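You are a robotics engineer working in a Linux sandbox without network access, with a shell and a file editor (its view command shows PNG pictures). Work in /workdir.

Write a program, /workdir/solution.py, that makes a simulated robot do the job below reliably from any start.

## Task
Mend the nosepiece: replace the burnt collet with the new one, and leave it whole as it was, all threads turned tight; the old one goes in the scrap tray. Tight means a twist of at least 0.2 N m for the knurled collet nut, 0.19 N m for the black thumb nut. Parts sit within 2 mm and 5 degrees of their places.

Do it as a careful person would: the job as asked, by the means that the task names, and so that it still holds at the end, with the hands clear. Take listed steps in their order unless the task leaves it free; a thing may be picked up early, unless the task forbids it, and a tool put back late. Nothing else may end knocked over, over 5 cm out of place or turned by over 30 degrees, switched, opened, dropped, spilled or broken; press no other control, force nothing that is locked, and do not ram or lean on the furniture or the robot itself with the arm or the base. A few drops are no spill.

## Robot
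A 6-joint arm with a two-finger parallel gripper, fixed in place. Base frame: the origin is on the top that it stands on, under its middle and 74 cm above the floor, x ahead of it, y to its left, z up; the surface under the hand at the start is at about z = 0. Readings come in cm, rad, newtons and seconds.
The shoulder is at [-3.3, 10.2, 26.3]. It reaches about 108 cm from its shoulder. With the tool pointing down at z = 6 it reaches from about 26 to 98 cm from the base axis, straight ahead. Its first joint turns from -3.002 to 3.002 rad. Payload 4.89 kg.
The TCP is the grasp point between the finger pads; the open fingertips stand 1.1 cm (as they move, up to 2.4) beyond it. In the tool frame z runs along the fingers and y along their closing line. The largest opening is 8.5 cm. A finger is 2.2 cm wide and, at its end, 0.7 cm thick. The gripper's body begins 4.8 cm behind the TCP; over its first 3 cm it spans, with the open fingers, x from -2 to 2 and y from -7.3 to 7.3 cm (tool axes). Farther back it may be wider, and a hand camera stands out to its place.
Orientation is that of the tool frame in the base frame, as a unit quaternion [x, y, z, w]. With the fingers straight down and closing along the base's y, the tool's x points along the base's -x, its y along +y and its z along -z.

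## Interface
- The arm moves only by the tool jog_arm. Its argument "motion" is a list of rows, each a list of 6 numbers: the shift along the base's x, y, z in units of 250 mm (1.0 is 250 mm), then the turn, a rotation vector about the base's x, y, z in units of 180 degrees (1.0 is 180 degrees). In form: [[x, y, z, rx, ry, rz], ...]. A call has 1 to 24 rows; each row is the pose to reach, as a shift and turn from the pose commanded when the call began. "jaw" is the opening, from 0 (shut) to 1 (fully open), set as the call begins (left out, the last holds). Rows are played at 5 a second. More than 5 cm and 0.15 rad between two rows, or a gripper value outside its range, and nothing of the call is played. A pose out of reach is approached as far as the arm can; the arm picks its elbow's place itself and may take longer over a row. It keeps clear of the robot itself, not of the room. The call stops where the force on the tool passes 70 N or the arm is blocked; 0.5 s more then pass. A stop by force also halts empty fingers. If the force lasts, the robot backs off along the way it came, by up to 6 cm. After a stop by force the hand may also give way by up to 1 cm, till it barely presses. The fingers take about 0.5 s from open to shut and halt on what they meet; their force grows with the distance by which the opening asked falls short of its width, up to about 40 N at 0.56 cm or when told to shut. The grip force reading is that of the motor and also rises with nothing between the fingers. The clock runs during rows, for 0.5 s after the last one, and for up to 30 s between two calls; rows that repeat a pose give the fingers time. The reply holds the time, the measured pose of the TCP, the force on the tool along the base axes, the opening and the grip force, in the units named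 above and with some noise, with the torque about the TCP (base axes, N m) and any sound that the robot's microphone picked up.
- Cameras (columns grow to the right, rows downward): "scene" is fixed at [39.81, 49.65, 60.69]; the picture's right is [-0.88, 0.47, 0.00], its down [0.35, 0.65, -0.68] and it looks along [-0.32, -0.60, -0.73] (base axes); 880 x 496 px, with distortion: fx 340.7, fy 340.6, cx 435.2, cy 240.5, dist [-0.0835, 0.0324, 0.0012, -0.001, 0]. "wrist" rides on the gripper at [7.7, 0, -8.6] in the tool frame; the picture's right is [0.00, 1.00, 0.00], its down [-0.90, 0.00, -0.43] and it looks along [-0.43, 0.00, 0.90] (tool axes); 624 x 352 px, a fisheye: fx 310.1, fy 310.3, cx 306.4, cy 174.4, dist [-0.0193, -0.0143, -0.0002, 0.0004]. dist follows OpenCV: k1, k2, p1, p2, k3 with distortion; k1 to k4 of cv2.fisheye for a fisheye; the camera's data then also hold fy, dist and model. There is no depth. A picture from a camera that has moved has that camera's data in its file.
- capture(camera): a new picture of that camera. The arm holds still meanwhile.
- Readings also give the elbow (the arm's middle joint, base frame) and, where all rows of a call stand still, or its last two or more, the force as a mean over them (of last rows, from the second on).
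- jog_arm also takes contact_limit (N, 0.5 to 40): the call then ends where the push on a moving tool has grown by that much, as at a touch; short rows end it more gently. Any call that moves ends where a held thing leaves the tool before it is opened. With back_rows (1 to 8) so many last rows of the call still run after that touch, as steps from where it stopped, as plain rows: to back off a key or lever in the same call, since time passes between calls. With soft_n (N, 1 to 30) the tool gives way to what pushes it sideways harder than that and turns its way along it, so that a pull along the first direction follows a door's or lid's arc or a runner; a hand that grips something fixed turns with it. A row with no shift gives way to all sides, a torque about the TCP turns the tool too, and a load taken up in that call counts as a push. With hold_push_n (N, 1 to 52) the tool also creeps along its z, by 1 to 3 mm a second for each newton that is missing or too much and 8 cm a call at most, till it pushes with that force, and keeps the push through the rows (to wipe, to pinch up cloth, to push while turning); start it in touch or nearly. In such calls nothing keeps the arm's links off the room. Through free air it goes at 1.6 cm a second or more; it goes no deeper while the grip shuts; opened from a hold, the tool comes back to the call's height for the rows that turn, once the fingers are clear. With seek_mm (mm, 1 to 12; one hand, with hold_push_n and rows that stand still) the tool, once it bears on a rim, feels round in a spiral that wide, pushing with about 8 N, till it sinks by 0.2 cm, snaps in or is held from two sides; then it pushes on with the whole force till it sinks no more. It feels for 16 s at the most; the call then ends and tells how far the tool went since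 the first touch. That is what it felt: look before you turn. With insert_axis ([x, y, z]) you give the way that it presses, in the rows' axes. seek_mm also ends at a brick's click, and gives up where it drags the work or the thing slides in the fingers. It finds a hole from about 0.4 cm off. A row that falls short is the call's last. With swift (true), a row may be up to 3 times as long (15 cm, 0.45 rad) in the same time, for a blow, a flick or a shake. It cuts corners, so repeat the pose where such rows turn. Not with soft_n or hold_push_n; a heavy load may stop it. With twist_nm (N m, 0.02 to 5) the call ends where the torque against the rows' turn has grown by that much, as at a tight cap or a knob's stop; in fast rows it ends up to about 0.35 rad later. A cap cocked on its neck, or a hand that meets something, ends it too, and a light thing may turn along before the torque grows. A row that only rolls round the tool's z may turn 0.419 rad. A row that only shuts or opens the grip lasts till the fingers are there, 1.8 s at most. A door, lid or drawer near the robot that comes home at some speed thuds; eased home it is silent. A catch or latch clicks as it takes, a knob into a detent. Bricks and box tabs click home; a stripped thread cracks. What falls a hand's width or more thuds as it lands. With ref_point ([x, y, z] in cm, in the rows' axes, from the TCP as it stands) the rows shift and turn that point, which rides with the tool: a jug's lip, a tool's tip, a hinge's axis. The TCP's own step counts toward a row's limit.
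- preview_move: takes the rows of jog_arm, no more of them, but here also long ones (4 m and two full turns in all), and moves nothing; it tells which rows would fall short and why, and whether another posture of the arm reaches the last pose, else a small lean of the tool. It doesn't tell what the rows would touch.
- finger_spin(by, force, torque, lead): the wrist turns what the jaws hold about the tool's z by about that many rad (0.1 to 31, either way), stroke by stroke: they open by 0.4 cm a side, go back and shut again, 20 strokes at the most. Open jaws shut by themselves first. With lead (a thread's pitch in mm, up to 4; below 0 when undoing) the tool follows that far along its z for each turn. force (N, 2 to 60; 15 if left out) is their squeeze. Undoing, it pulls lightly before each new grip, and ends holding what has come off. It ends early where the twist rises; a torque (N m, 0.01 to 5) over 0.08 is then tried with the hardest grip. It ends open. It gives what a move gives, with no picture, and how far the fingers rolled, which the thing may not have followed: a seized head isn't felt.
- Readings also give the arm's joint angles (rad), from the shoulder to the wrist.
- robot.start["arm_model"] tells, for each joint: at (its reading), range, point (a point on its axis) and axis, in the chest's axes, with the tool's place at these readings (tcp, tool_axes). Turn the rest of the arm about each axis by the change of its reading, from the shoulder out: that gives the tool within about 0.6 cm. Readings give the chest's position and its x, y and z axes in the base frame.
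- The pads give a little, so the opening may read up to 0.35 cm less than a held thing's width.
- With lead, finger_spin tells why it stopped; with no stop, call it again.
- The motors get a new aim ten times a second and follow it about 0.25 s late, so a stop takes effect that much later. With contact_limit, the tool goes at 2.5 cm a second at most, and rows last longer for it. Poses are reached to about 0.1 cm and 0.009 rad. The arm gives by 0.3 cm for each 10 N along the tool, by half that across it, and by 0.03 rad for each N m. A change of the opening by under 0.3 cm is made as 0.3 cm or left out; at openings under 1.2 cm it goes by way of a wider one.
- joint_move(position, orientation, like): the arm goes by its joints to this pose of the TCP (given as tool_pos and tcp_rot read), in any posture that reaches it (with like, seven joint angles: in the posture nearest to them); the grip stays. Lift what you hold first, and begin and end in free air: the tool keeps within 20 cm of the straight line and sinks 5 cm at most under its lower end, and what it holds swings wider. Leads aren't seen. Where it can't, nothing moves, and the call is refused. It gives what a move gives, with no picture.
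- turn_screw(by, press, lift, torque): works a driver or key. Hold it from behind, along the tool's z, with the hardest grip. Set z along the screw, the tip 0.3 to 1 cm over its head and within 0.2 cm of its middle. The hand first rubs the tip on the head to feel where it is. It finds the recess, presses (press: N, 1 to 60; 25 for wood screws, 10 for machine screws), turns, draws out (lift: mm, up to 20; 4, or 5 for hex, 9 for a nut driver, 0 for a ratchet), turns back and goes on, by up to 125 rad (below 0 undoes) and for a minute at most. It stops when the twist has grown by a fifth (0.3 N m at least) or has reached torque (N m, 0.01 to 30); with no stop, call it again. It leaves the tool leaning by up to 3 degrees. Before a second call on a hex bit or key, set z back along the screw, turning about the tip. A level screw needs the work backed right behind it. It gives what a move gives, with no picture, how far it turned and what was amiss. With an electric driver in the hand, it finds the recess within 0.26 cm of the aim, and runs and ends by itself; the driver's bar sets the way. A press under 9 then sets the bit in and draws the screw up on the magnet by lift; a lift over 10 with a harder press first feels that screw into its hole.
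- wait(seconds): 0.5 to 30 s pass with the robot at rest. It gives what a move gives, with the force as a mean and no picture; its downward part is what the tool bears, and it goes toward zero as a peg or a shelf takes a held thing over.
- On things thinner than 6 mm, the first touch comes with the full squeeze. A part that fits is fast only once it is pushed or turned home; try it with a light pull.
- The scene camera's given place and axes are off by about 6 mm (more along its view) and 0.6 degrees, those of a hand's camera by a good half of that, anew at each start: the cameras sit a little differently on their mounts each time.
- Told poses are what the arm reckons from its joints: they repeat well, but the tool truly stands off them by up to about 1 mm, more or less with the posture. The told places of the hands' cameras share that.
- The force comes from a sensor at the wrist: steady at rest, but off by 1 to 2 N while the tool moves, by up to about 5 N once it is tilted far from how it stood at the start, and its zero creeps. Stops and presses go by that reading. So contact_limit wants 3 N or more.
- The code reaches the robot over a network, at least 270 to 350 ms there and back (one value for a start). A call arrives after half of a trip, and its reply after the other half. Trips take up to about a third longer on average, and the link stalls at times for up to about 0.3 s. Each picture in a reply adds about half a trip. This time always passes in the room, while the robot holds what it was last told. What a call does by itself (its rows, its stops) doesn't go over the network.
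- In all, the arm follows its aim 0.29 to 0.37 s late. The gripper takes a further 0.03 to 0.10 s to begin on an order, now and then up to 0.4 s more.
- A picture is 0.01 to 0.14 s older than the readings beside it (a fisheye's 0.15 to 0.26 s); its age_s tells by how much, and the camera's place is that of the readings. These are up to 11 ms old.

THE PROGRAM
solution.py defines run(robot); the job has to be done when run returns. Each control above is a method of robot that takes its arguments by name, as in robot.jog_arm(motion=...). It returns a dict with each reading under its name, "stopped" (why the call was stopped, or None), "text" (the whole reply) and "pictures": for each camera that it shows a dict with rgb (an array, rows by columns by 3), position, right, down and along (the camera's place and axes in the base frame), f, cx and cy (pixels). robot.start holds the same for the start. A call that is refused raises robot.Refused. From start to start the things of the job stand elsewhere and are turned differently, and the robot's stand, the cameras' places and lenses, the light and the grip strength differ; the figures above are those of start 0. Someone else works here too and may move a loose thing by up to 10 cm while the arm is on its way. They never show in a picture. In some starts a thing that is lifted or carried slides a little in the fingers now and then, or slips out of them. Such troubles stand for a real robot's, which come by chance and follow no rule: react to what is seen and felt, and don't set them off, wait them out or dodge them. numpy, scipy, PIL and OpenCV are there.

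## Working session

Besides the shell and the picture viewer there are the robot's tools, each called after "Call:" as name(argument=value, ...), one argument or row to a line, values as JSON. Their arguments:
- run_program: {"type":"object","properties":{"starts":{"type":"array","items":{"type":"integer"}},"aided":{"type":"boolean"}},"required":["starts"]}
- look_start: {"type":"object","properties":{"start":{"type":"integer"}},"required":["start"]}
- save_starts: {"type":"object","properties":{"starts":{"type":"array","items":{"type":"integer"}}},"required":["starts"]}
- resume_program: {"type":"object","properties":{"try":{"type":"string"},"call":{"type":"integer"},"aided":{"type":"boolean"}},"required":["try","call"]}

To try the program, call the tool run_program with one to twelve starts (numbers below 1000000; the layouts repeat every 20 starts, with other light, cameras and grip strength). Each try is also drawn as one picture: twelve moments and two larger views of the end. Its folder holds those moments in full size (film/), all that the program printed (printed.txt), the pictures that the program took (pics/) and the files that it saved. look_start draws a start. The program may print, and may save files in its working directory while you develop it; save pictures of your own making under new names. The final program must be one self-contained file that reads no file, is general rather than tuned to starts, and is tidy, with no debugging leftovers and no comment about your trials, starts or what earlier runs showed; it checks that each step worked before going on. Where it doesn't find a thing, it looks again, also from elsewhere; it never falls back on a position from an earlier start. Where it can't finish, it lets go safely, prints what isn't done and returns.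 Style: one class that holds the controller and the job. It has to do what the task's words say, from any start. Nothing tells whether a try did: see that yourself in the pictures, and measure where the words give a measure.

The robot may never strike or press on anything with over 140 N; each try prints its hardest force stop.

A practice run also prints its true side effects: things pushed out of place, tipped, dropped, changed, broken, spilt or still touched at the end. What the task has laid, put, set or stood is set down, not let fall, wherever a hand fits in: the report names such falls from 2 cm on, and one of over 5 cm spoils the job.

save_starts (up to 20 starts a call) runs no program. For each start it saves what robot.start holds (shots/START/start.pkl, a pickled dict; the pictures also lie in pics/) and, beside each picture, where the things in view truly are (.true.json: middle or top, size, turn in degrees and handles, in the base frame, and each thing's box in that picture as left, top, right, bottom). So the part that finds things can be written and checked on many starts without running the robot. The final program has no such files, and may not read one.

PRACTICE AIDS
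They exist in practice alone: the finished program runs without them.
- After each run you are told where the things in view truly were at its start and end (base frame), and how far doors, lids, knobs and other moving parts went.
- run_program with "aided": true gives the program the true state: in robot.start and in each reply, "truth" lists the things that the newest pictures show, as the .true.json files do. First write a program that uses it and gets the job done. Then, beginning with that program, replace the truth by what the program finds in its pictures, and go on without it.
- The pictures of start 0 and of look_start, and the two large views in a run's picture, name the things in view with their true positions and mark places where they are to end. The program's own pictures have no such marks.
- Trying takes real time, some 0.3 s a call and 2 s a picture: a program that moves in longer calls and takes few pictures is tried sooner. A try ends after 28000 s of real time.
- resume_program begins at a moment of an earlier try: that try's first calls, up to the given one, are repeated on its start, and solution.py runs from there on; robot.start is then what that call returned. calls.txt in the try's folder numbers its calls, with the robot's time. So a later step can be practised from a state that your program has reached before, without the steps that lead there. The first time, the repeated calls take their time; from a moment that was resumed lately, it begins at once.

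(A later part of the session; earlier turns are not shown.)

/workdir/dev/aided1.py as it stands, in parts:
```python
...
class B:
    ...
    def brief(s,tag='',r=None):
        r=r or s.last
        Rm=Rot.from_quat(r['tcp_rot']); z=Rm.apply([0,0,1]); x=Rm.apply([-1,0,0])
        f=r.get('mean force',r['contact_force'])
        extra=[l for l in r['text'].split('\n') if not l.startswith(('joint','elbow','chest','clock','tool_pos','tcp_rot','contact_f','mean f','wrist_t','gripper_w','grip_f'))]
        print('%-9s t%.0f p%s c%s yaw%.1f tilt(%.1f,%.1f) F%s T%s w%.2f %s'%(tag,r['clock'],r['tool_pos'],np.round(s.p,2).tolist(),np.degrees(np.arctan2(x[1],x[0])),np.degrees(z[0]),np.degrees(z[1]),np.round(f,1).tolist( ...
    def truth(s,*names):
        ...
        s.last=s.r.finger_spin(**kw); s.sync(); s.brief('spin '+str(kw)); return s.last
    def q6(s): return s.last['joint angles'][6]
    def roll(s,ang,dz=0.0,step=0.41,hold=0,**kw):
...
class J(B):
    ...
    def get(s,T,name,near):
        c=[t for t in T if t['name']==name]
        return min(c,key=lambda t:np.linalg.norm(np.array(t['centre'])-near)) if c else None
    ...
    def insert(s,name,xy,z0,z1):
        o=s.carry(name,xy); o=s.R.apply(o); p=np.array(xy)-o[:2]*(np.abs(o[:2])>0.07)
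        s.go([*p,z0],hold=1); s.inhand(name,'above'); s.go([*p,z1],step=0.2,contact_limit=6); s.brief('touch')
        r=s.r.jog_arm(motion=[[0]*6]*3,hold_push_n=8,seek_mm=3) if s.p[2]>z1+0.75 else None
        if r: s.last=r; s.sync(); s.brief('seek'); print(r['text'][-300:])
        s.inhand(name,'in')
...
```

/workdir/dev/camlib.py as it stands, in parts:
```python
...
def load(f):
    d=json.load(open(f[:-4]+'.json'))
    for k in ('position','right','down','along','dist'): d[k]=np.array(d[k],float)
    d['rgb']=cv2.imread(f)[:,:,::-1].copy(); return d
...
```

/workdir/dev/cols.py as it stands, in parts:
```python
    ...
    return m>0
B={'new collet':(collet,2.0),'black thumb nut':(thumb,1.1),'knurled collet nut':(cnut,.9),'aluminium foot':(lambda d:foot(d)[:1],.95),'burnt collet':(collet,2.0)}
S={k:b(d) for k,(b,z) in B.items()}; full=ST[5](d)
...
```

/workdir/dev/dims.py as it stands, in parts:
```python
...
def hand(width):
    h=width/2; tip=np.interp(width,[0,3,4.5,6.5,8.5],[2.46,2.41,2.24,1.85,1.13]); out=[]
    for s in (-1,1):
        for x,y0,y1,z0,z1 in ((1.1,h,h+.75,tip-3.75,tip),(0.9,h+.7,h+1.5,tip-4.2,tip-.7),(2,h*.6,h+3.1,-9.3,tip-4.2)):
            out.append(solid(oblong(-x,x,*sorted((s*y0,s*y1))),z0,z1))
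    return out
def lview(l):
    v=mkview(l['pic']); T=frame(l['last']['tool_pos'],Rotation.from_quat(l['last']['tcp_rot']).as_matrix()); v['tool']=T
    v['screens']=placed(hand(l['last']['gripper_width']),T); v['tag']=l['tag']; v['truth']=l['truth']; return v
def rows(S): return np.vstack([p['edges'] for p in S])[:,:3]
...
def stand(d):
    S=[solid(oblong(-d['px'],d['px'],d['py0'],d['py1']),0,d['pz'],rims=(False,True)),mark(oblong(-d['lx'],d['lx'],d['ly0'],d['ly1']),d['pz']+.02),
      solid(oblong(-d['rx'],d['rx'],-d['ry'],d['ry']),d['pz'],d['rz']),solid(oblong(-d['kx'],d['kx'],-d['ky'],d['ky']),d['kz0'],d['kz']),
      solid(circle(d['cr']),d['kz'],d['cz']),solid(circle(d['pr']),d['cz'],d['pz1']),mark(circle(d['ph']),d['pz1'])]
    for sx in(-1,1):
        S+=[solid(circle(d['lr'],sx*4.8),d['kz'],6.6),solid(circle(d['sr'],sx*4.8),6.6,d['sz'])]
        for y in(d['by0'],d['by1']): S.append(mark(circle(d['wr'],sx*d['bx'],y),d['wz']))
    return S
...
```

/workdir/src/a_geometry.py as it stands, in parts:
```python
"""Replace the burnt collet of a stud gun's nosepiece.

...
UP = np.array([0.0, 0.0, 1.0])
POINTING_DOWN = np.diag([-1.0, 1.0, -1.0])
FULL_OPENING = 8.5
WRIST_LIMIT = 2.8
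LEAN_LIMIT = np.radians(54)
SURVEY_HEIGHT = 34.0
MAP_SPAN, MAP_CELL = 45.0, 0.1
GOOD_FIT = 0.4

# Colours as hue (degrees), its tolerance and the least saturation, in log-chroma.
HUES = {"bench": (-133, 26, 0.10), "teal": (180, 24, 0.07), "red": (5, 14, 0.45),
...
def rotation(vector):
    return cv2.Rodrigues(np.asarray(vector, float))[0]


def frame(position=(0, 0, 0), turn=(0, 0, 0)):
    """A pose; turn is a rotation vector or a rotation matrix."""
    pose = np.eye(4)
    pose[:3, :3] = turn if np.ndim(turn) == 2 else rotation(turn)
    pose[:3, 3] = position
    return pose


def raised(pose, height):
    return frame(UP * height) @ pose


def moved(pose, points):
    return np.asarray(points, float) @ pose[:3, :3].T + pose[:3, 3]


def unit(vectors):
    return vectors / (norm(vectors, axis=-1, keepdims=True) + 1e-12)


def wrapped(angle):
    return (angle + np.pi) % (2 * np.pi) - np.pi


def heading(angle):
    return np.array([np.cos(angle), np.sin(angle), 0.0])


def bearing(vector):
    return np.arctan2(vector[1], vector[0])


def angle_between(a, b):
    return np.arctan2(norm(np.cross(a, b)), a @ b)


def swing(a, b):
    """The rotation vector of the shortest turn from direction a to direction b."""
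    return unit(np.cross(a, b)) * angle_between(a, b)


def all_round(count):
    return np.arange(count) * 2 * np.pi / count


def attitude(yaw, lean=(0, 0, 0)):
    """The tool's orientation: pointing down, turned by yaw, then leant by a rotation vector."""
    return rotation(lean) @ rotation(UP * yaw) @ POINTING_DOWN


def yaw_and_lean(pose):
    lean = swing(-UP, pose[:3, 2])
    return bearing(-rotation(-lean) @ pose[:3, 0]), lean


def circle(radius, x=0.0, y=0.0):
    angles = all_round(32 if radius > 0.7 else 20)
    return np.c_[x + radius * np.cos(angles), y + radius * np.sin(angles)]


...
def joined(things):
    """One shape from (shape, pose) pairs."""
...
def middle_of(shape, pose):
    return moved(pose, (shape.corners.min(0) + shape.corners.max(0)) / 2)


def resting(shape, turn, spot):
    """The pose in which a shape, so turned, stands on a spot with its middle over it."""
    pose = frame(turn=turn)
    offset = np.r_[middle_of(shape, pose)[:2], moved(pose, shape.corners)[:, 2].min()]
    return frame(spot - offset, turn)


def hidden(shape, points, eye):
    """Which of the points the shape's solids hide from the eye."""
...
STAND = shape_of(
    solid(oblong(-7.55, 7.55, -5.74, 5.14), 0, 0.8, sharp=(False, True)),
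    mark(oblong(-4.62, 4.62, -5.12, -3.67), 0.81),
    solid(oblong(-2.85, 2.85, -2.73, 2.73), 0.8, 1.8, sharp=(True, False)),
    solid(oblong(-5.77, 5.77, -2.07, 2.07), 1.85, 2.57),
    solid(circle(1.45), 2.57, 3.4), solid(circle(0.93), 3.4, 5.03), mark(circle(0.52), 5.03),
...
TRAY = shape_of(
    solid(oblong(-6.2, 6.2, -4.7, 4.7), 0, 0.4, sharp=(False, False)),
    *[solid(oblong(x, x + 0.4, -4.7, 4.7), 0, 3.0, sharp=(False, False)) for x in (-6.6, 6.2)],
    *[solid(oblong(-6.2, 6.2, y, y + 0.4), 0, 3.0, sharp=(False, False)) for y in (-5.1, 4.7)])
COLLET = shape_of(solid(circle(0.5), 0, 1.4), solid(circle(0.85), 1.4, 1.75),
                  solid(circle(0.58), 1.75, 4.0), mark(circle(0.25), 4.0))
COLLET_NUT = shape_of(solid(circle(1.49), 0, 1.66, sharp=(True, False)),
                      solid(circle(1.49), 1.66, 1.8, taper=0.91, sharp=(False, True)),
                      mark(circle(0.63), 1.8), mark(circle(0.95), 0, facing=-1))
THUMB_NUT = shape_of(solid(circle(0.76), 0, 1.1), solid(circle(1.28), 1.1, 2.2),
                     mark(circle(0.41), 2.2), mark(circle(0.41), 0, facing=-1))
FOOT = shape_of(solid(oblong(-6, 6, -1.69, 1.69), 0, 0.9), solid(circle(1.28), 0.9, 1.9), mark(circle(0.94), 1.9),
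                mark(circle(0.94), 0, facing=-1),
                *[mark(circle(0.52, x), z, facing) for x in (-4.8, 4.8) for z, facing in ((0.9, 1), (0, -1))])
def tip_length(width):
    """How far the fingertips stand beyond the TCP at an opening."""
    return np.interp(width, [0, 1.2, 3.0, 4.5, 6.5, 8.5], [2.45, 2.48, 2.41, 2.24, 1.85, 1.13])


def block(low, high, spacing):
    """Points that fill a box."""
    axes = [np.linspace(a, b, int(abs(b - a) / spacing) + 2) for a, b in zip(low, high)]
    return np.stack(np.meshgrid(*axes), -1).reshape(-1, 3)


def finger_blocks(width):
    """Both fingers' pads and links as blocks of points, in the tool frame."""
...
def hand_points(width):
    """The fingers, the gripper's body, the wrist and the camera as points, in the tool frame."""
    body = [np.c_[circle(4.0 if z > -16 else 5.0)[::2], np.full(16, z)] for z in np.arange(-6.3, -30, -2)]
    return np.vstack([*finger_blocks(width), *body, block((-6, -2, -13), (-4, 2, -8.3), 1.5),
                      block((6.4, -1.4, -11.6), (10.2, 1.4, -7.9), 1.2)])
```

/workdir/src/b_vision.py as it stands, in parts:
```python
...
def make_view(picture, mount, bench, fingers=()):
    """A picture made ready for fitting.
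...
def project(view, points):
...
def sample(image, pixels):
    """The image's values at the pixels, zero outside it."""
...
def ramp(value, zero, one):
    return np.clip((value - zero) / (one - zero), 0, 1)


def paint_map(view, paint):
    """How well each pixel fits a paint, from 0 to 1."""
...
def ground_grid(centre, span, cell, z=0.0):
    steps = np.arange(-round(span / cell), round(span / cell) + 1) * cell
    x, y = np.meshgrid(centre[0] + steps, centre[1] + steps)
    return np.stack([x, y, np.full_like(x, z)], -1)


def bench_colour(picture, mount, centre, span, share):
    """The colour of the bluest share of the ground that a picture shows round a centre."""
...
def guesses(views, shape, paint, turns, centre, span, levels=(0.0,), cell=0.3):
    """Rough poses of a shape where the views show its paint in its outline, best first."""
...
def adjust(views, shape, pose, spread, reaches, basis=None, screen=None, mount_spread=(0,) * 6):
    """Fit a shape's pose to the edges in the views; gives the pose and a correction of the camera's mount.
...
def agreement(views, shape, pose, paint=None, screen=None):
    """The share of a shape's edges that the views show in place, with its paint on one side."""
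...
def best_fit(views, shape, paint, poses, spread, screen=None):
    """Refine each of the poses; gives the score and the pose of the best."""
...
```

View /workdir/viz/a.png

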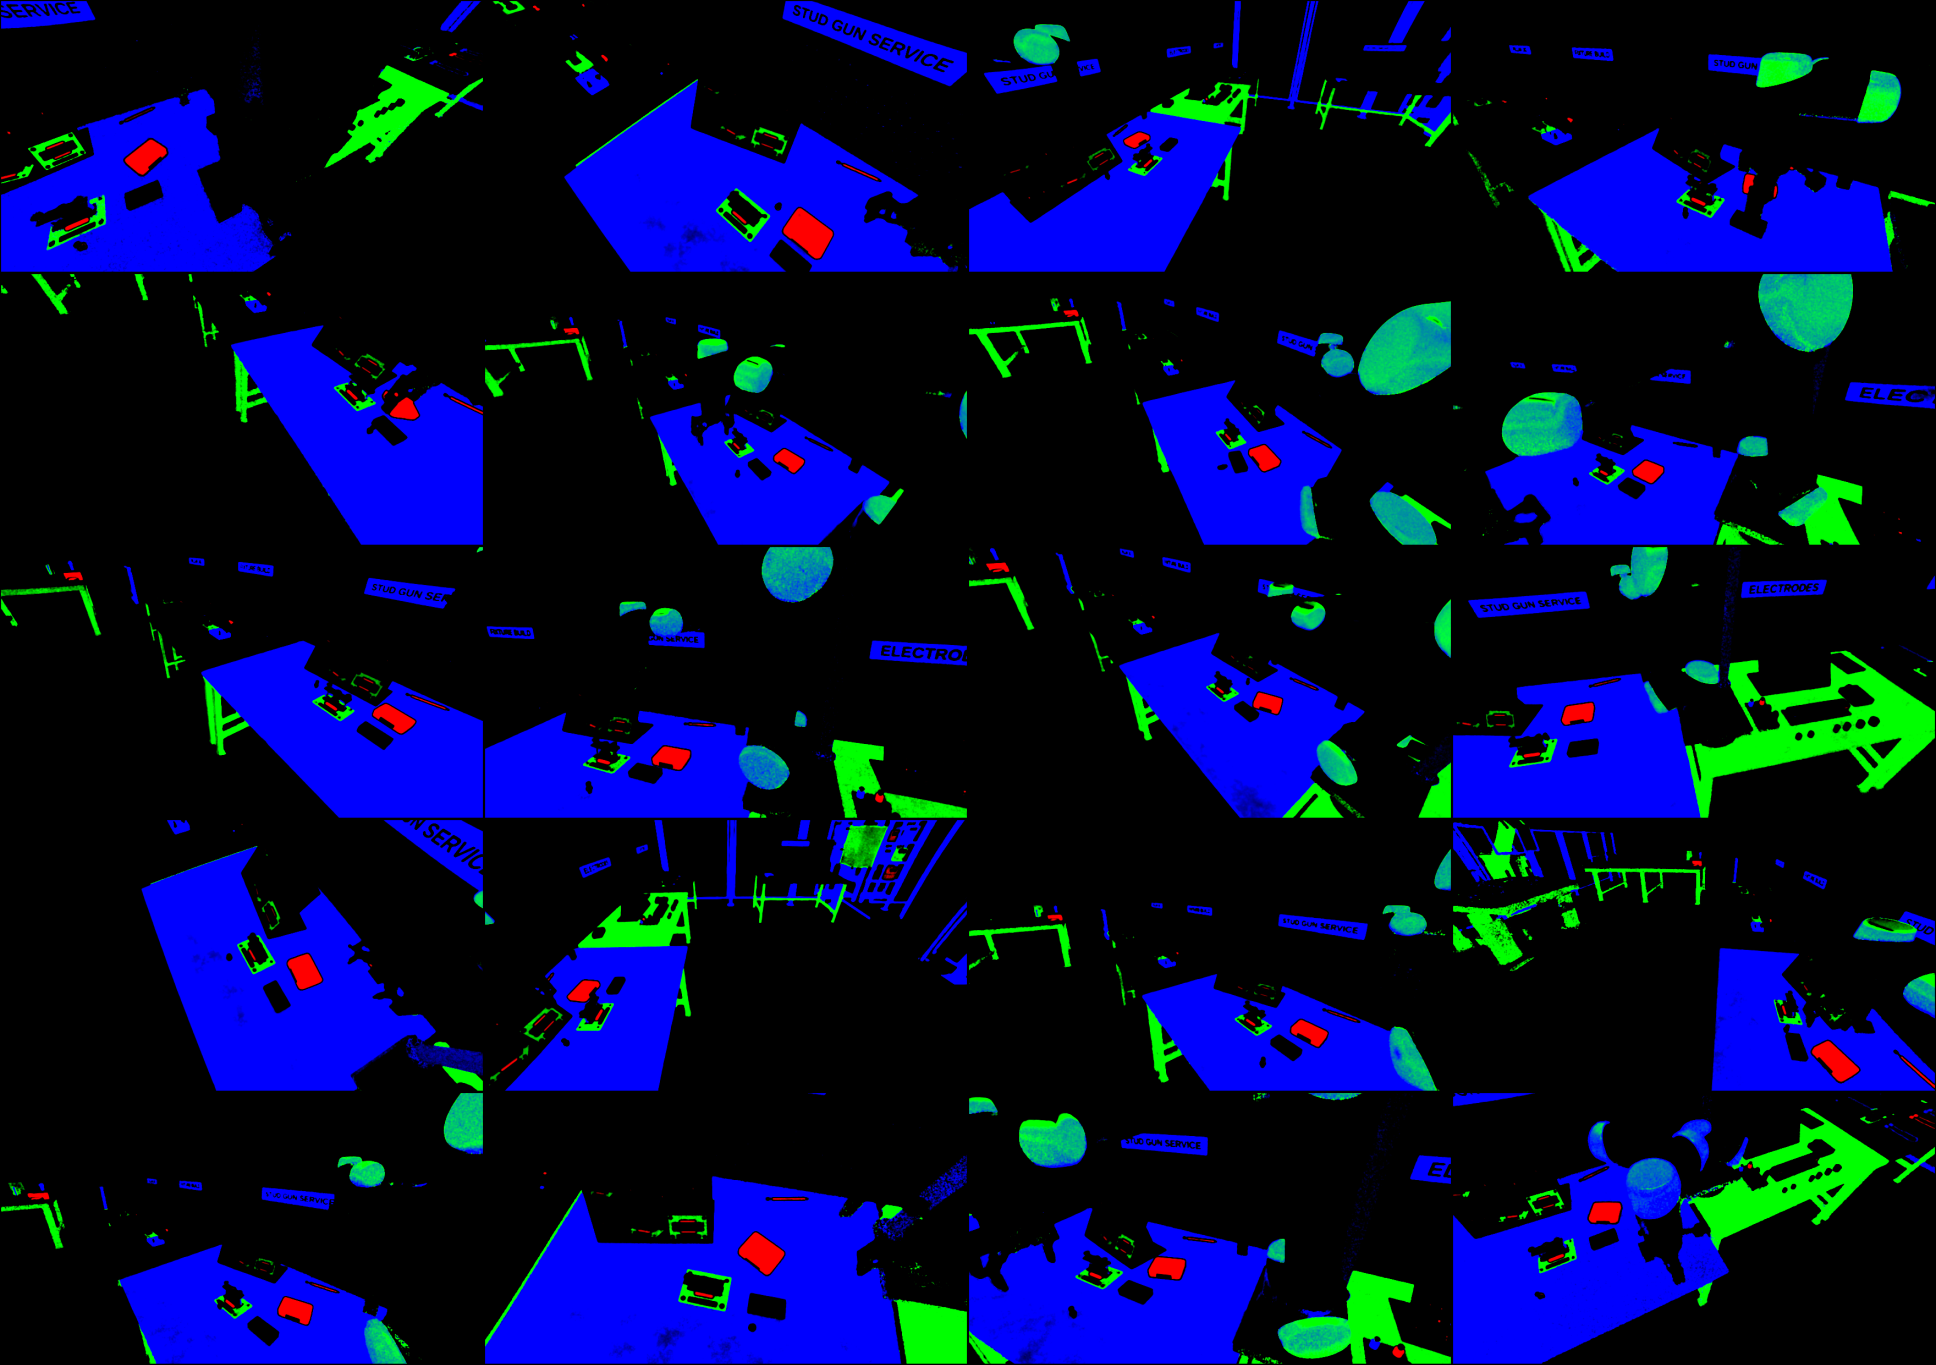

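```bash
cd /workdir; cat >> src/b_vision.py <<'E'
def stand_evidence(view, grid):
    """Where, on a grid of 1 cm, a view shows a teal plate with red on it, and bench all round."""
    teal, red, bench = (sample(paint_map(view, paint), project(view, grid)) for paint in ("teal", "red", "bench"))
    around = (cv2.blur(bench, (31, 31)) * 31 ** 2 - cv2.blur(bench, (19, 19)) * 19 ** 2) / (31 ** 2 - 19 ** 2)
    return cv2.blur(teal, (13, 13)).clip(0, 0.4) * (0.3 + ramp(cv2.blur(red, (9, 9)), 0, 0.04)) * around ** 2


E
cat src/a_geometry.py src/b_vision.py > dev/core.py
cat > dev/t1.py <<'E'
import sys,pickle,json,time; sys.path.insert(0,'dev')
from core import *
np.set_printoptions(precision=2,suppress=True,linewidth=160)
grid=ground_grid(np.zeros(3),100,1.0,0.8)
for s in range(20):
    st=pickle.load(open(f'shots/{s}/start.pkl','rb')); t=[t for t in json.load(open(f'shots/{s}/pics/000_scene.true.json'))['things'] if 'foot' in t['name']][0]
    T=frame(st['tool_pos'],Rotation.from_quat(st['tcp_rot']).as_matrix()); o=''
    for cam in('scene','wrist'):
        p=st['pictures'][cam]; b=bench_colour(p,np.eye(4),np.zeros(3),100,0.2); v=make_view(p,np.eye(4),b,[moved(T,f) for f in finger_blocks(8.5)] if cam=='wrist' else ())
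        e=stand_evidence(v,grid); i=np.unravel_index(e.argmax(),e.shape); far=norm(grid[...,:2]-grid[i][:2],axis=2)>14
        o+=' | %s err %s %.3f next %.3f'%(cam,grid[i][:2]-t['centre'][:2],e.max(),e[far].max())
    print(s,o)
E
python3 dev/t1.py
```

```text
0  | scene err [ 0. -1.] 0.228 next 0.098 | wrist err [-7.  1.] 0.002 next 0.001
1  | scene err [-1. -1.] 0.365 next 0.092 | wrist err [-1.  1.] 0.234 next 0.018
2  | scene err [-3. -2.] 0.314 next 0.023 | wrist err [-2. -1.] 0.343 next 0.052
3  | scene err [2. 1.] 0.234 next 0.027 | wrist err [-2.  0.] 0.015 next 0.005
4  | scene err [1. 2.] 0.186 next 0.026 | wrist err [-11.  -4.] 0.051 next 0.011
5  | scene err [-1.  2.] 0.365 next 0.026 | wrist err [-2.  1.] 0.193 next 0.010
6  | scene err [-2.  0.] 0.267 next 0.026 | wrist err [-10.   1.] 0.027 next 0.017
7  | scene err [-2.  2.] 0.235 next 0.028 | wrist err [-11.  39.] 0.002 next 0.000
8  | scene err [1. 1.] 0.277 next 0.024 | wrist err [-1.  1.] 0.150 next 0.031
9  | scene err [-2.  1.] 0.217 next 0.051 | wrist err [-2.  1.] 0.194 next 0.003
10  | scene err [0. 1.] 0.311 next 0.041 | wrist err [-1.  1.] 0.149 next 0.012
11  | scene err [-2.  2.] 0.283 next 0.030 | wrist err [-43. -32.] 0.001 next 0.000
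12  | scene err [0. 1.] 0.218 next 0.022 | wrist err [0. 1.] 0.192 next 0.017
13  | scene err [-2. -2.] 0.290 next 0.024 | wrist err [-1. -2.] 0.099 next 0.042
14  | scene err [1. 0.] 0.272 next 0.036 | wrist err [-14.  -4.] 0.009 next 0.002
15  | scene err [-1.  1.] 0.217 next 0.008 | wrist err [-3.  1.] 0.198 next 0.009
16  | scene err [0. 0.] 0.271 next 0.035 | wrist err [  9. -32.] 0.026 next 0.022
17  | scene err [1. 1.] 0.344 next 0.093 | wrist err [1. 1.] 0.079 next 0.026
18  | scene err [-1.  1.] 0.234 next 0.020 | wrist err [-2.  4.] 0.085 next 0.040
19  | scene err [ 0. -1.] 0.282 next 0.097 | wrist err [ -1. -30.] 0.001 next 0.000
```

```bash
cd /workdir; cat > src/c_job.py <<'E'
# ---------------------------------------------------------------- the things of the job

STANDING = [np.eye(3), rotation([np.pi, 0, 0])]
LYING = [rotation(UP * yaw) @ rotation([0, np.pi / 2, 0]) for yaw in all_round(10)]
FLAT = [rotation(UP * yaw) for yaw in all_round(24)[:12]]
FOOT_TURNS = [flat @ turn for flat in FLAT for turn in STANDING] + LYING
NUDGES = [np.zeros(3)] + [heading(angle + 9 * radius) * radius for radius, count in ((0.07, 6), (0.15, 9))
                          for angle in all_round(count)]


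def make_part(name, shape, paint, seat, width, band, pinch, rim, caught, lead=0.0, shoulder=-9.0):
    """A part of the nosepiece, its own z upwards from its underside.

    seat is its place on the stand. It is gripped width wide on a band of heights, the fingertips at
    pinch and clear of a shoulder. Lowered onto the stand, it may meet a rim at that height, and it
    is in once it is lower than caught. lead is the pitch of its thread.
    """
    return SimpleNamespace(name=name, shape=shape, paint=paint, seat=seat, width=width, band=band, pinch=pinch,
                           rim=rim, caught=caught, lead=lead, shoulder=shoulder, pose=None, mounted=False,
                           turns=FOOT_TURNS if shape is FOOT else STANDING + LYING)


def tilt_of(pose):
    return angle_between(pose[:3, 2], UP)


def pitch_of(grip):
    """How far a part's axis is off pointing back along the tool; grip is its pose in the tool frame."""
    return angle_between(grip[:3, 2], -UP)


def upward_of(grip):
    """The direction in the tool frame to turn upwards when the part is set down, as near upright as can be."""
    pitch = pitch_of(grip)
    lean = next(pitch - tilt for tilt in (0, np.pi / 2, np.pi) if pitch - tilt < LEAN_LIMIT)
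    return rotation(unit(swing(-UP, grip[:3, 2])) * lean) @ -UP


class Mender:
    """The controller and the job.

    A step that goes wrong and can be taken again raises InterruptedError; one that can't, RuntimeError.
    """

    def __init__(self, robot):
        self.robot, self.state = robot, robot.start
        self.mount, self.bench = np.eye(4), None
        self.stand = self.ground = self.inland = None
        self.held = self.grip = self.held_width = None
        self.rest_force = 0.0
        self.thumb_nuts = [make_part(f"{side} thumb nut", THUMB_NUT, "black", (x, 0, 7.5), 2.6, (1.1, 2.2), 0.75,
                                     rim=8.3, caught=8.6, lead=0.125) for side, x in (("left", -4.8), ("right", 4.8))]
        self.foot = make_part("foot", FOOT, "metal", (0, 0, 6.6), 3.4, (0.05, 0.85), 0.15, rim=8.3, caught=7.0)
        self.collet_nut = make_part("collet nut", COLLET_NUT, "brass", (0, 0, 4.2), 3.0, (0.1, 1.65), 0.45,
                                    rim=7.7, caught=4.9, lead=0.15)
        self.burnt, self.new = (make_part(name, COLLET, paint, (0, 0, 3.6), 1.2, (1.9, 3.95), 2.2,
                                          rim=5.1, caught=4.0, shoulder=1.85)
                                for name, paint in (("burnt collet", "burnt"), ("new collet", "copper")))
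        self.tray = SimpleNamespace(name="scrap tray", shape=TRAY, paint="red", turns=FLAT, pose=None)
        self.assembly = [*self.thumb_nuts, self.foot, self.collet_nut, self.burnt]

    # ------------------------------------------------------------ moving

    @property
    def tool(self):
        return frame(self.state["tool_pos"], Rotation.from_quat(self.state["tcp_rot"]).as_matrix())

    @property
    def wrist(self):
        return self.state["joint angles"][-1]

    @property
    def force(self):
        return self.state.get("mean force", self.state["contact_force"])[2]

    def wrist_at(self, pose):
        """The last joint's angle with the tool at a pose."""
        def roll(tool):
            outward = (tool[:3, 3] - 24 * tool[:3, 2]) * [1, 1, 0]
            return np.arctan2(outward @ tool[:3, 1], -outward @ tool[:3, 0])
        return wrapped(self.wrist + roll(pose) - roll(self.tool))

    def upright_tool(self, position, wrist):
        """The pose that points straight down at a position, with the last joint at an angle."""
        return frame(position, attitude(self.wrist_at(frame(position, POINTING_DOWN)) - wrist))

    def jog(self, rows, **options):
        """Play rows (cm and rad); tells whether they ran to their end."""
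        motion = (np.array(rows, float) / [25, 25, 25, np.pi, np.pi, np.pi]).tolist()
        self.state = self.robot.jog_arm(motion=motion, **options)
        if self.held and self.state["gripper_width"] < 0.5 * self.held_width:
            part, self.held = self.held, None
            part.pose, part.mounted = resting(part.shape, np.eye(3), self.tool[:3, 3] * [1, 1, 0]), False
            raise InterruptedError(f"the {part.name} slipped out of the fingers")
        return not self.state["stopped"]

    def follow(self, poses, **options):
        origin = self.tool
        for first in range(0, len(poses), 20):
            chunk = poses[first:first + 20]
            turns = Rotation.from_matrix([pose[:3, :3] @ origin[:3, :3].T for pose in chunk]).as_rotvec()
            if not self.jog(np.c_[[pose[:3, 3] - origin[:3, 3] for pose in chunk], turns], **options):
                return False
            origin = chunk[-1]
        return True

    def path(self, start, goal, step=3.5):
        """Poses from start to goal, turning the way round that the last joint allows."""
        (yaw, lean), (end_yaw, end_lean) = yaw_and_lean(start), yaw_and_lean(goal)
        unwound = self.wrist_at(start) - self.wrist_at(goal)
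        turn, shift = unwound + wrapped(end_yaw - yaw - unwound), goal[:3, 3] - start[:3, 3]
        count = int(max(norm(shift) / step, (abs(turn) + norm(end_lean - lean)) / 0.14)) + 1
        return [frame(start[:3, 3] + share * shift, attitude(yaw + share * turn, lean + share * (end_lean - lean)))
                for share in np.arange(1, count + 1) / count]

    def move(self, goal):
        if not self.follow(self.path(self.tool, goal) + [goal]):
            raise InterruptedError(f"the arm was stopped: {self.state['stopped']}")

    def settle(self, goal):
        """Move to a pose and correct what is left over."""
        for _ in range(4):
            self.move(goal)
            error = inv(goal) @ self.tool
            if norm(error[:2, 3]) < 0.025 and Rotation.from_matrix(error[:3, :3]).magnitude() < 0.005:
                break

    def feel(self, rise, limit, step=0.2):
        """Move straight up or down till the force grows by limit; tells whether it did."""
        return not self.follow(self.path(self.tool, raised(self.tool, rise), step), contact_limit=limit)

    def shift(self, rise):
        """Raise the commanded pose and hold it long enough to read the force."""
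        self.jog([[0, 0, rise, 0, 0, 0]] * 3)

    def roll(self, angle, lead=0.0, step=0.41, **options):
        """Turn the upright tool about its axis, anticlockwise from above, rising by lead for each turn."""
        count = int(abs(angle) / step) + 1
        shares = [*np.arange(1, count + 1) / count, 1, 1]
        return self.jog([[0, 0, share * angle * lead / (2 * np.pi), 0, 0, share * angle] for share in shares],
                        **options)

    def set_opening(self, width):
        self.jog([np.zeros(6)], jaw=min(1.0, width / FULL_OPENING))

    def close_on(self, part, width):
        self.set_opening(0.0)
        if abs(self.state["gripper_width"] - width) > 0.45:
            self.set_opening(width + 1.2)
            part.mounted = False
            raise InterruptedError(f"the fingers did not close on the {part.name}")

    def hold(self, part, grip):
        self.held, self.grip, self.held_width = part, grip, self.state["gripper_width"]

    def release(self):
        part, self.held = self.held, None
        part.pose = self.tool @ self.grip
        self.set_opening(self.held_width + 1.1)

    # ------------------------------------------------------------ keeping clear

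    def things(self, without=None):
        """Shapes and poses of all known things that aren't in the hand."""
        return [(STAND, self.stand)] + [(thing.shape, thing.pose) for thing in (*self.assembly, self.new, self.tray)
                                        if thing.pose is not None and thing is not without and thing is not self.held]

    def cells(self, points):
        """Columns and rows of points in the maps."""
        index = (points[..., :2] - self.map_centre[:2] + MAP_SPAN) / MAP_CELL
        return index.round().clip(0, 2 * MAP_SPAN / MAP_CELL).astype(np.int32)

    def at(self, chart, points):
        cells = self.cells(points)
        return chart[cells[..., 1], cells[..., 0]]

    def terrain(self, margin, without=None):
        """A map of the height of everything on the bench, widened by a margin."""
        heights = np.zeros_like(self.ground)
        solids = [moved(pose, corners) for shape, pose in self.things(without) for _, corners in shape.solids]
        for corners in sorted(solids, key=lambda points: points[:, 2].max()):
            cv2.fillConvexPoly(heights, cv2.convexHull(self.cells(corners)), float(corners[:, 2].max()))
        size = 2 * round(margin / MAP_CELL) + 1
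        return cv2.dilate(np.maximum(heights, self.ground), cv2.getStructuringElement(cv2.MORPH_ELLIPSE, (size, size)))

    def intrusion(self, terrain, tool, points, gap):
        """How much points that ride with the tool come closer to the terrain than a gap."""
        points = moved(tool, points)
        return (self.at(terrain, points) + gap - points[:, 2]).clip(0, 1).sum()

    def outline(self):
        """The hand and what it holds, as points in the tool frame."""
        points = hand_points(self.state["gripper_width"])
        return np.vstack([points, moved(self.grip, self.held.shape.edges[::3, :3])]) if self.held else points

    def travel(self, goal):
        """Go up, across and down to a pose, high enough to pass over everything."""
        start, terrain, points = self.tool, self.terrain(1.2).clip(3.8), self.outline()
        height = min(start[2, 3], goal[2, 3])
        while True:
            ends = [raised(pose, max(0.0, height - pose[2, 3])) for pose in (start, goal)]
            across = [ends[0], *self.path(*ends)]
            if height > SURVEY_HEIGHT or not any(self.intrusion(terrain, pose, points, 0.8) for pose in across):
                break
            height += 1.0
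        if not self.follow(self.path(start, ends[0]) + across[1:] + self.path(ends[1], goal) + [goal]):
            raise InterruptedError(f"the arm was stopped: {self.state['stopped']}")

    def clear_above(self, pose):
        """The pose, raised as far as it takes to clear everything."""
        terrain, points = self.terrain(1.2).clip(3.8), self.outline()
        while pose[2, 3] < SURVEY_HEIGHT and self.intrusion(terrain, pose, points, 0.8):
            pose = raised(pose, 0.5)
        return pose

    def in_front(self, direction):
        """Whether a direction points to the free side of the bench, the label's side of the stand."""
        return unit(direction[:2]) @ self.stand[:2, 1] < -0.85

    # ------------------------------------------------------------ looking

    def shoot(self):
        """A picture from the hand, and what stands in its way."""
        picture = self.robot.capture(camera="wrist")["pictures"]["wrist"]
        return picture, [moved(self.tool, points) for points in finger_blocks(self.state["gripper_width"])]

    def view(self, shot):
        return make_view(shot[0], self.mount, self.bench, shot[1])

    def viewpoint(self, spot, height, wrist, offset):
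        """A tool pose over a spot, moved by an offset towards the camera's side."""
        pose = self.upright_tool([spot[0], spot[1], height], wrist)
        return self.upright_tool(pose[:3, 3] + offset * pose[:3, 0], wrist)

    def circle_round(self, spot, height, offset, count=3):
        """Pictures of a spot from all round."""
        if not self.held:
            self.move(self.clear_above(self.tool))
            self.set_opening(6.0)
        wrists, shots = all_round(count) - np.pi * (1 - 1 / count), []
        for wrist in wrists[::-1] if self.wrist > 0 else wrists:
            self.travel(self.clear_above(self.viewpoint(spot, height, wrist, offset)))
            shots.append(self.shoot())
        return shots

    def find_stand(self):
        """Go over the likeliest places in turn till the hand camera makes out the stand."""
        grid = ground_grid(np.zeros(3), 100, 1.0, 0.8)
        untried = abs(norm(grid[..., :2], axis=2) - 65) < 33
        evidence, picture = np.zeros(untried.shape), self.robot.start["pictures"]["scene"]
        whole = joined([(STAND, np.eye(4))] + [(part.shape, frame(part.seat)) for part in self.assembly])
        self.move(raised(self.tool, max(0.0, SURVEY_HEIGHT + 2 - self.tool[2, 3])))
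        for _ in range(8):
            view = make_view(picture, np.eye(4), bench_colour(picture, np.eye(4), np.zeros(3), 100, 0.2))
            evidence = np.maximum(evidence, stand_evidence(view, grid))
            place = grid[untried][evidence[untried].argmax()]
            untried &= norm(grid - place, axis=2) > 12
            self.move(self.viewpoint(place, SURVEY_HEIGHT + 2, 0.0, 4.0))
            shot = self.shoot()
            self.bench = bench_colour(shot[0], self.mount, place, 30, 0.7)
            view = self.view(shot)
            rough = [pose for _, pose in guesses([view], STAND, "teal", FLAT, place, 25, cell=0.5)[:6]]
            poses = [pose @ frame([0, -0.3, 0], UP * yaw) @ frame([0, 0.3, 0]) for pose in rough for yaw in (0, np.pi)]
            score, self.stand = best_fit([view], whole, None, poses, (1, 1, 0.6, 0, 0, 0.15))
            if score > GOOD_FIT:
                self.stand[2, 3] = 0.0
                return whole, shot
            evidence = np.maximum(evidence, stand_evidence(view, grid))
            picture = self.robot.capture(camera="scene")["pictures"]["scene"]
        raise RuntimeError("the nosepiece is nowhere to be seen")

    def calibrate(self, whole, shots, reaches):
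        """Fit the stand's pose and the camera's mount together."""
        self.stand, correction = adjust([self.view(shot) for shot in shots], whole, self.stand,
                                        (1, 1, 0.1, 0.001, 0.001, 0.1), reaches,
                                        mount_spread=(0.35, 0.35, 0.6, 0.007, 0.007, 0.007))
        self.mount = self.mount @ correction
        for part in self.assembly:
            part.pose, part.mounted = self.seat(part), True

    def map_ground(self, views):
        """Carve the space over the bench: wherever a view shows bench behind a point, nothing stands."""
        def bare(points):
            return np.max([sample(paint_map(view, "bench"), project(view, points)) for view in views], 0) > 0.5

        grid = ground_grid(self.map_centre, MAP_SPAN, 0.5)
        bench = cv2.morphologyEx(bare(grid).astype(np.uint8), cv2.MORPH_CLOSE, np.ones((2, 2)))
        _, labels, sizes, _ = cv2.connectedComponentsWithStats(bench)
        top = cv2.convexHull(cv2.findNonZero((labels == 1 + sizes[1:, cv2.CC_STAT_AREA].argmax()).astype(np.uint8)))
        top = cv2.fillConvexPoly(np.zeros_like(bench), top, 1)
        seen = np.max([sample(view.clear, project(view, grid)) for view in views], 0) > 0.9
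        behind = moved(inv(self.stand), grid)[..., 1] > 0
        self.ground = np.zeros((round(2 * MAP_SPAN / MAP_CELL) + 1,) * 2, np.float32)
        blocked = seen & (bench == 0) & ~bare(grid) & ((top > 0) | behind) & (self.at(self.terrain(0.9), grid) == 0)
        heights = np.zeros(blocked.shape, np.float32)
        for height in np.arange(1.0, SURVEY_HEIGHT - 3):
            heights[blocked] = height
            blocked[blocked] = ~bare(grid[blocked] + height * UP)
        self.ground, self.inland = (cv2.resize(chart, self.ground.shape, interpolation=cv2.INTER_NEAREST)
                                    for chart in (heights, 0.5 * cv2.distanceTransform(top, cv2.DIST_L2, 3)))

    def survey(self):
        """Find the stand, calibrate the hand camera on it, and map what stands round it."""
        whole, shot = self.find_stand()
        shots, self.map_centre = [shot], self.stand[:3, 3].copy()
        for wrist in all_round(4) - 0.75 * np.pi:
            self.move(self.viewpoint(self.map_centre, SURVEY_HEIGHT, wrist, 9.0))
            shots.append(self.shoot())
        self.calibrate(whole, shots, (10, 8, 6, 4, 3, 2))
        self.bench = np.median([bench_colour(picture, self.mount, self.map_centre, 25, 0.8) for picture, _ in shots], 0)
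        views = [self.view(shot) for shot in shots]
        for thing in (self.tray, self.new):
            sightings = self.sightings(thing, views, self.map_centre, 40)
            thing.pose = sightings[0] if sightings else None
        self.map_ground(views)
        shots += self.circle_round(self.map_centre, 14.0, 0.0, count=4)
        self.calibrate(whole, shots, (5, 4, 3, 2, 2))
        views = [self.view(shot) for shot in shots]
        if agreement(views, whole, self.stand) < GOOD_FIT:
            raise RuntimeError("the nosepiece could not be measured")
        self.map_ground(views)

    def seat(self, part):
        return self.stand @ frame(part.seat)

    def rough_poses(self, thing, views, centre, span):
        """Poses at which the thing's colour shows and no known thing accounts for it, best first."""
        if thing is self.tray:
            return [pose for _, pose in guesses(views, TRAY, "red", FLAT, centre, span, cell=0.5)]
        others = joined([(shape, pose) for shape, pose in self.things(thing) if shape is not TRAY])
        masked = [SimpleNamespace(**{**vars(view), "clear": view.clear.copy()}) for view in views]
        for view in masked:
            for _, corners in others.solids[1:]:
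                cv2.fillConvexPoly(view.clear, cv2.convexHull(project(view, corners).round().astype(np.int32)), 0)
        return [pose for value, pose in guesses(masked, thing.shape, thing.paint, thing.turns, centre, span, (0.0, 1.0))
                if value > 0.05]

    def identify(self, thing, views, poses):
        """The score and pose of the best fit, starting from each of the poses."""
        screen = joined(self.things(thing))
        spread = (1, 1, 0, 0, 0, 0.2) if thing is self.tray else (0.5, 0.5, 0.4, 0.3, 0.3, 0.3)
        score, pose = best_fit(views, thing.shape, thing.paint, poses, spread, screen)
        if pose is not None and abs(pose[2, 2]) > 0.99 and thing is not self.tray:
            basis = frame(middle_of(thing.shape, pose))
            pose = basis @ frame(turn=swing(pose[:3, 2], UP * pose[2, 2])) @ inv(basis) @ pose
            pose = adjust(views, thing.shape, pose, (0.3, 0.3, 0.2, 0, 0, 0.1), (3, 2, 2), screen=screen)[0]
        return score, pose

    def sightings(self, thing, views, centre, span):
        """Poses at which views from afar may show the thing, best first."""
        groups = {}
        for pose in self.rough_poses(thing, views, centre, span):
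            spot = tuple(middle_of(thing.shape, pose)[:2])
            groups.setdefault(next((key for key in groups if norm(np.subtract(key, spot)) < 3), spot), []).append(pose)
        fits = [self.identify(thing, views, poses[:12]) for poses in list(groups.values())[:4]]
        return [pose for score, pose in sorted(fits, key=lambda fit: -fit[0]) if score > 0.6 * GOOD_FIT]

    def inspect(self, thing, pose):
        """Look closely round a pose; tells whether the thing is there, and notes its true pose."""
        spot = middle_of(thing.shape, pose)
        height = 14.0 if thing.shape in (TRAY, FOOT) else 9.0
        views = [self.view(shot) for shot in self.circle_round(spot, height + pose[2, 3] * 0.7, 2.0)]
        poses = [pose] + self.rough_poses(thing, views, spot, 6)[:28]
        if thing is not self.tray and norm(self.seat(thing)[:2, 3] - spot[:2]) < 6:
            poses += [raised(self.seat(thing), height) for height in (0.0, 0.6)]
        score, found = self.identify(thing, views, poses)
        if score < GOOD_FIT:
            return False
        if thing is self.foot and found[:3, 0] @ pose[:3, 0] < 0:
            found = found @ frame(turn=UP * np.pi)
        thing.pose = found
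        if thing is not self.tray:
            offset = found[:3, 3] - self.seat(thing)[:3, 3]
            thing.mounted = norm(offset[:2]) < 0.35 and -0.3 < offset[2] < 1.2 and tilt_of(found) < 0.1
        return True

    def locate(self, thing):
        """Find a thing: where it was last, else wherever wider views from several places suggest."""
        last, thing.pose = thing.pose, None
        if last is not None and self.inspect(thing, last):
            return
        places = moved(self.stand, [[0, 0, 0], [0, -20, 0], [-20, -5, 0], [20, -5, 0], [0, 12, 0], [0, -8, 0]])
        for place in places if last is None else [last[:3, 3], *places]:
            views = [self.view(shot) for shot in self.circle_round(place, 22.0, 2.0)]
            if any(self.inspect(thing, pose) for pose in self.sightings(thing, views, place, 32)[:3]):
                return
        raise RuntimeError(f"the {thing.name} is nowhere to be seen")

    def still_there(self, thing):
        """Whether a picture from where the hand is shows the thing at its noted pose."""
        view, screen = self.view(self.shoot()), joined(self.things(thing))
        pose = adjust([view], thing.shape, thing.pose, (0.3, 0.3, 0, 0, 0, 0.05), (7, 4, 2), screen=screen)[0]
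        shift = norm(middle_of(thing.shape, pose) - middle_of(thing.shape, thing.pose))
        return shift < 0.3 and agreement([view], thing.shape, pose, thing.paint, screen) > 0.7 * GOOD_FIT

    def measure_grip(self):
        """See how the held part sits in the fingers now; gives the view."""
        view, part, tool = self.view(self.shoot()), self.held, self.tool
        basis, fits = tool @ frame(UP * (tip_length(self.held_width) - 0.7)), []
        for x, z, pitch in ((0, 0, 0), (0.3, 0, 0), (-0.3, 0, 0), (0, 0.3, 0), (0, 0, 0.2), (0, 0, -0.2)):
            pose = basis @ frame([x, 0, z], [0, pitch, 0]) @ inv(basis) @ tool @ self.grip
            pose = adjust([view], part.shape, pose, (0.2, 0, 0.1, 0, 0.08, 0), (7, 4, 3, 2, 2), basis)[0]
            fits.append((agreement([view], part.shape, pose, part.paint), pose))
        score, pose = max(fits, key=lambda fit: fit[0])
        before = agreement([view], part.shape, tool @ self.grip, part.paint)
        if score > GOOD_FIT and score > before + 0.08:
            self.grip = inv(tool) @ pose
        return view

    # ------------------------------------------------------------ picking up and setting down

    def ways_to_grip(self, part):
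        """Tool orientations for a loose part, each with its width and a line that the pads should cover."""
        axis, middle = part.pose[:3, 2], middle_of(part.shape, part.pose)
        band = moved(part.pose, np.outer(np.linspace(*part.band, 15), UP))
        if part is self.foot:
            grips = [(part.pose[:3, 1], part.width, band)]
        elif abs(axis[2]) > 0.95:
            grips = [(unit(np.cross(axis, heading(yaw))), part.width, band) for yaw in all_round(24)[:12]]
        else:
            grips = [(unit(np.cross(UP, axis)), part.width, band),
                     (axis, part.shape.corners[:, 2].max(), middle + np.outer(np.linspace(-0.4, 0.4, 15), UP))]
        for closing, width, line in grips:
            plumb = unit(closing * closing[2] - UP)
            aligned = np.arctan2(np.cross(plumb, -axis) @ closing, plumb @ -axis) if line is band else 0.0
            for lean in {0.0, aligned if abs(aligned) < np.pi / 4 else 0.0, np.pi / 4, -np.pi / 4}:
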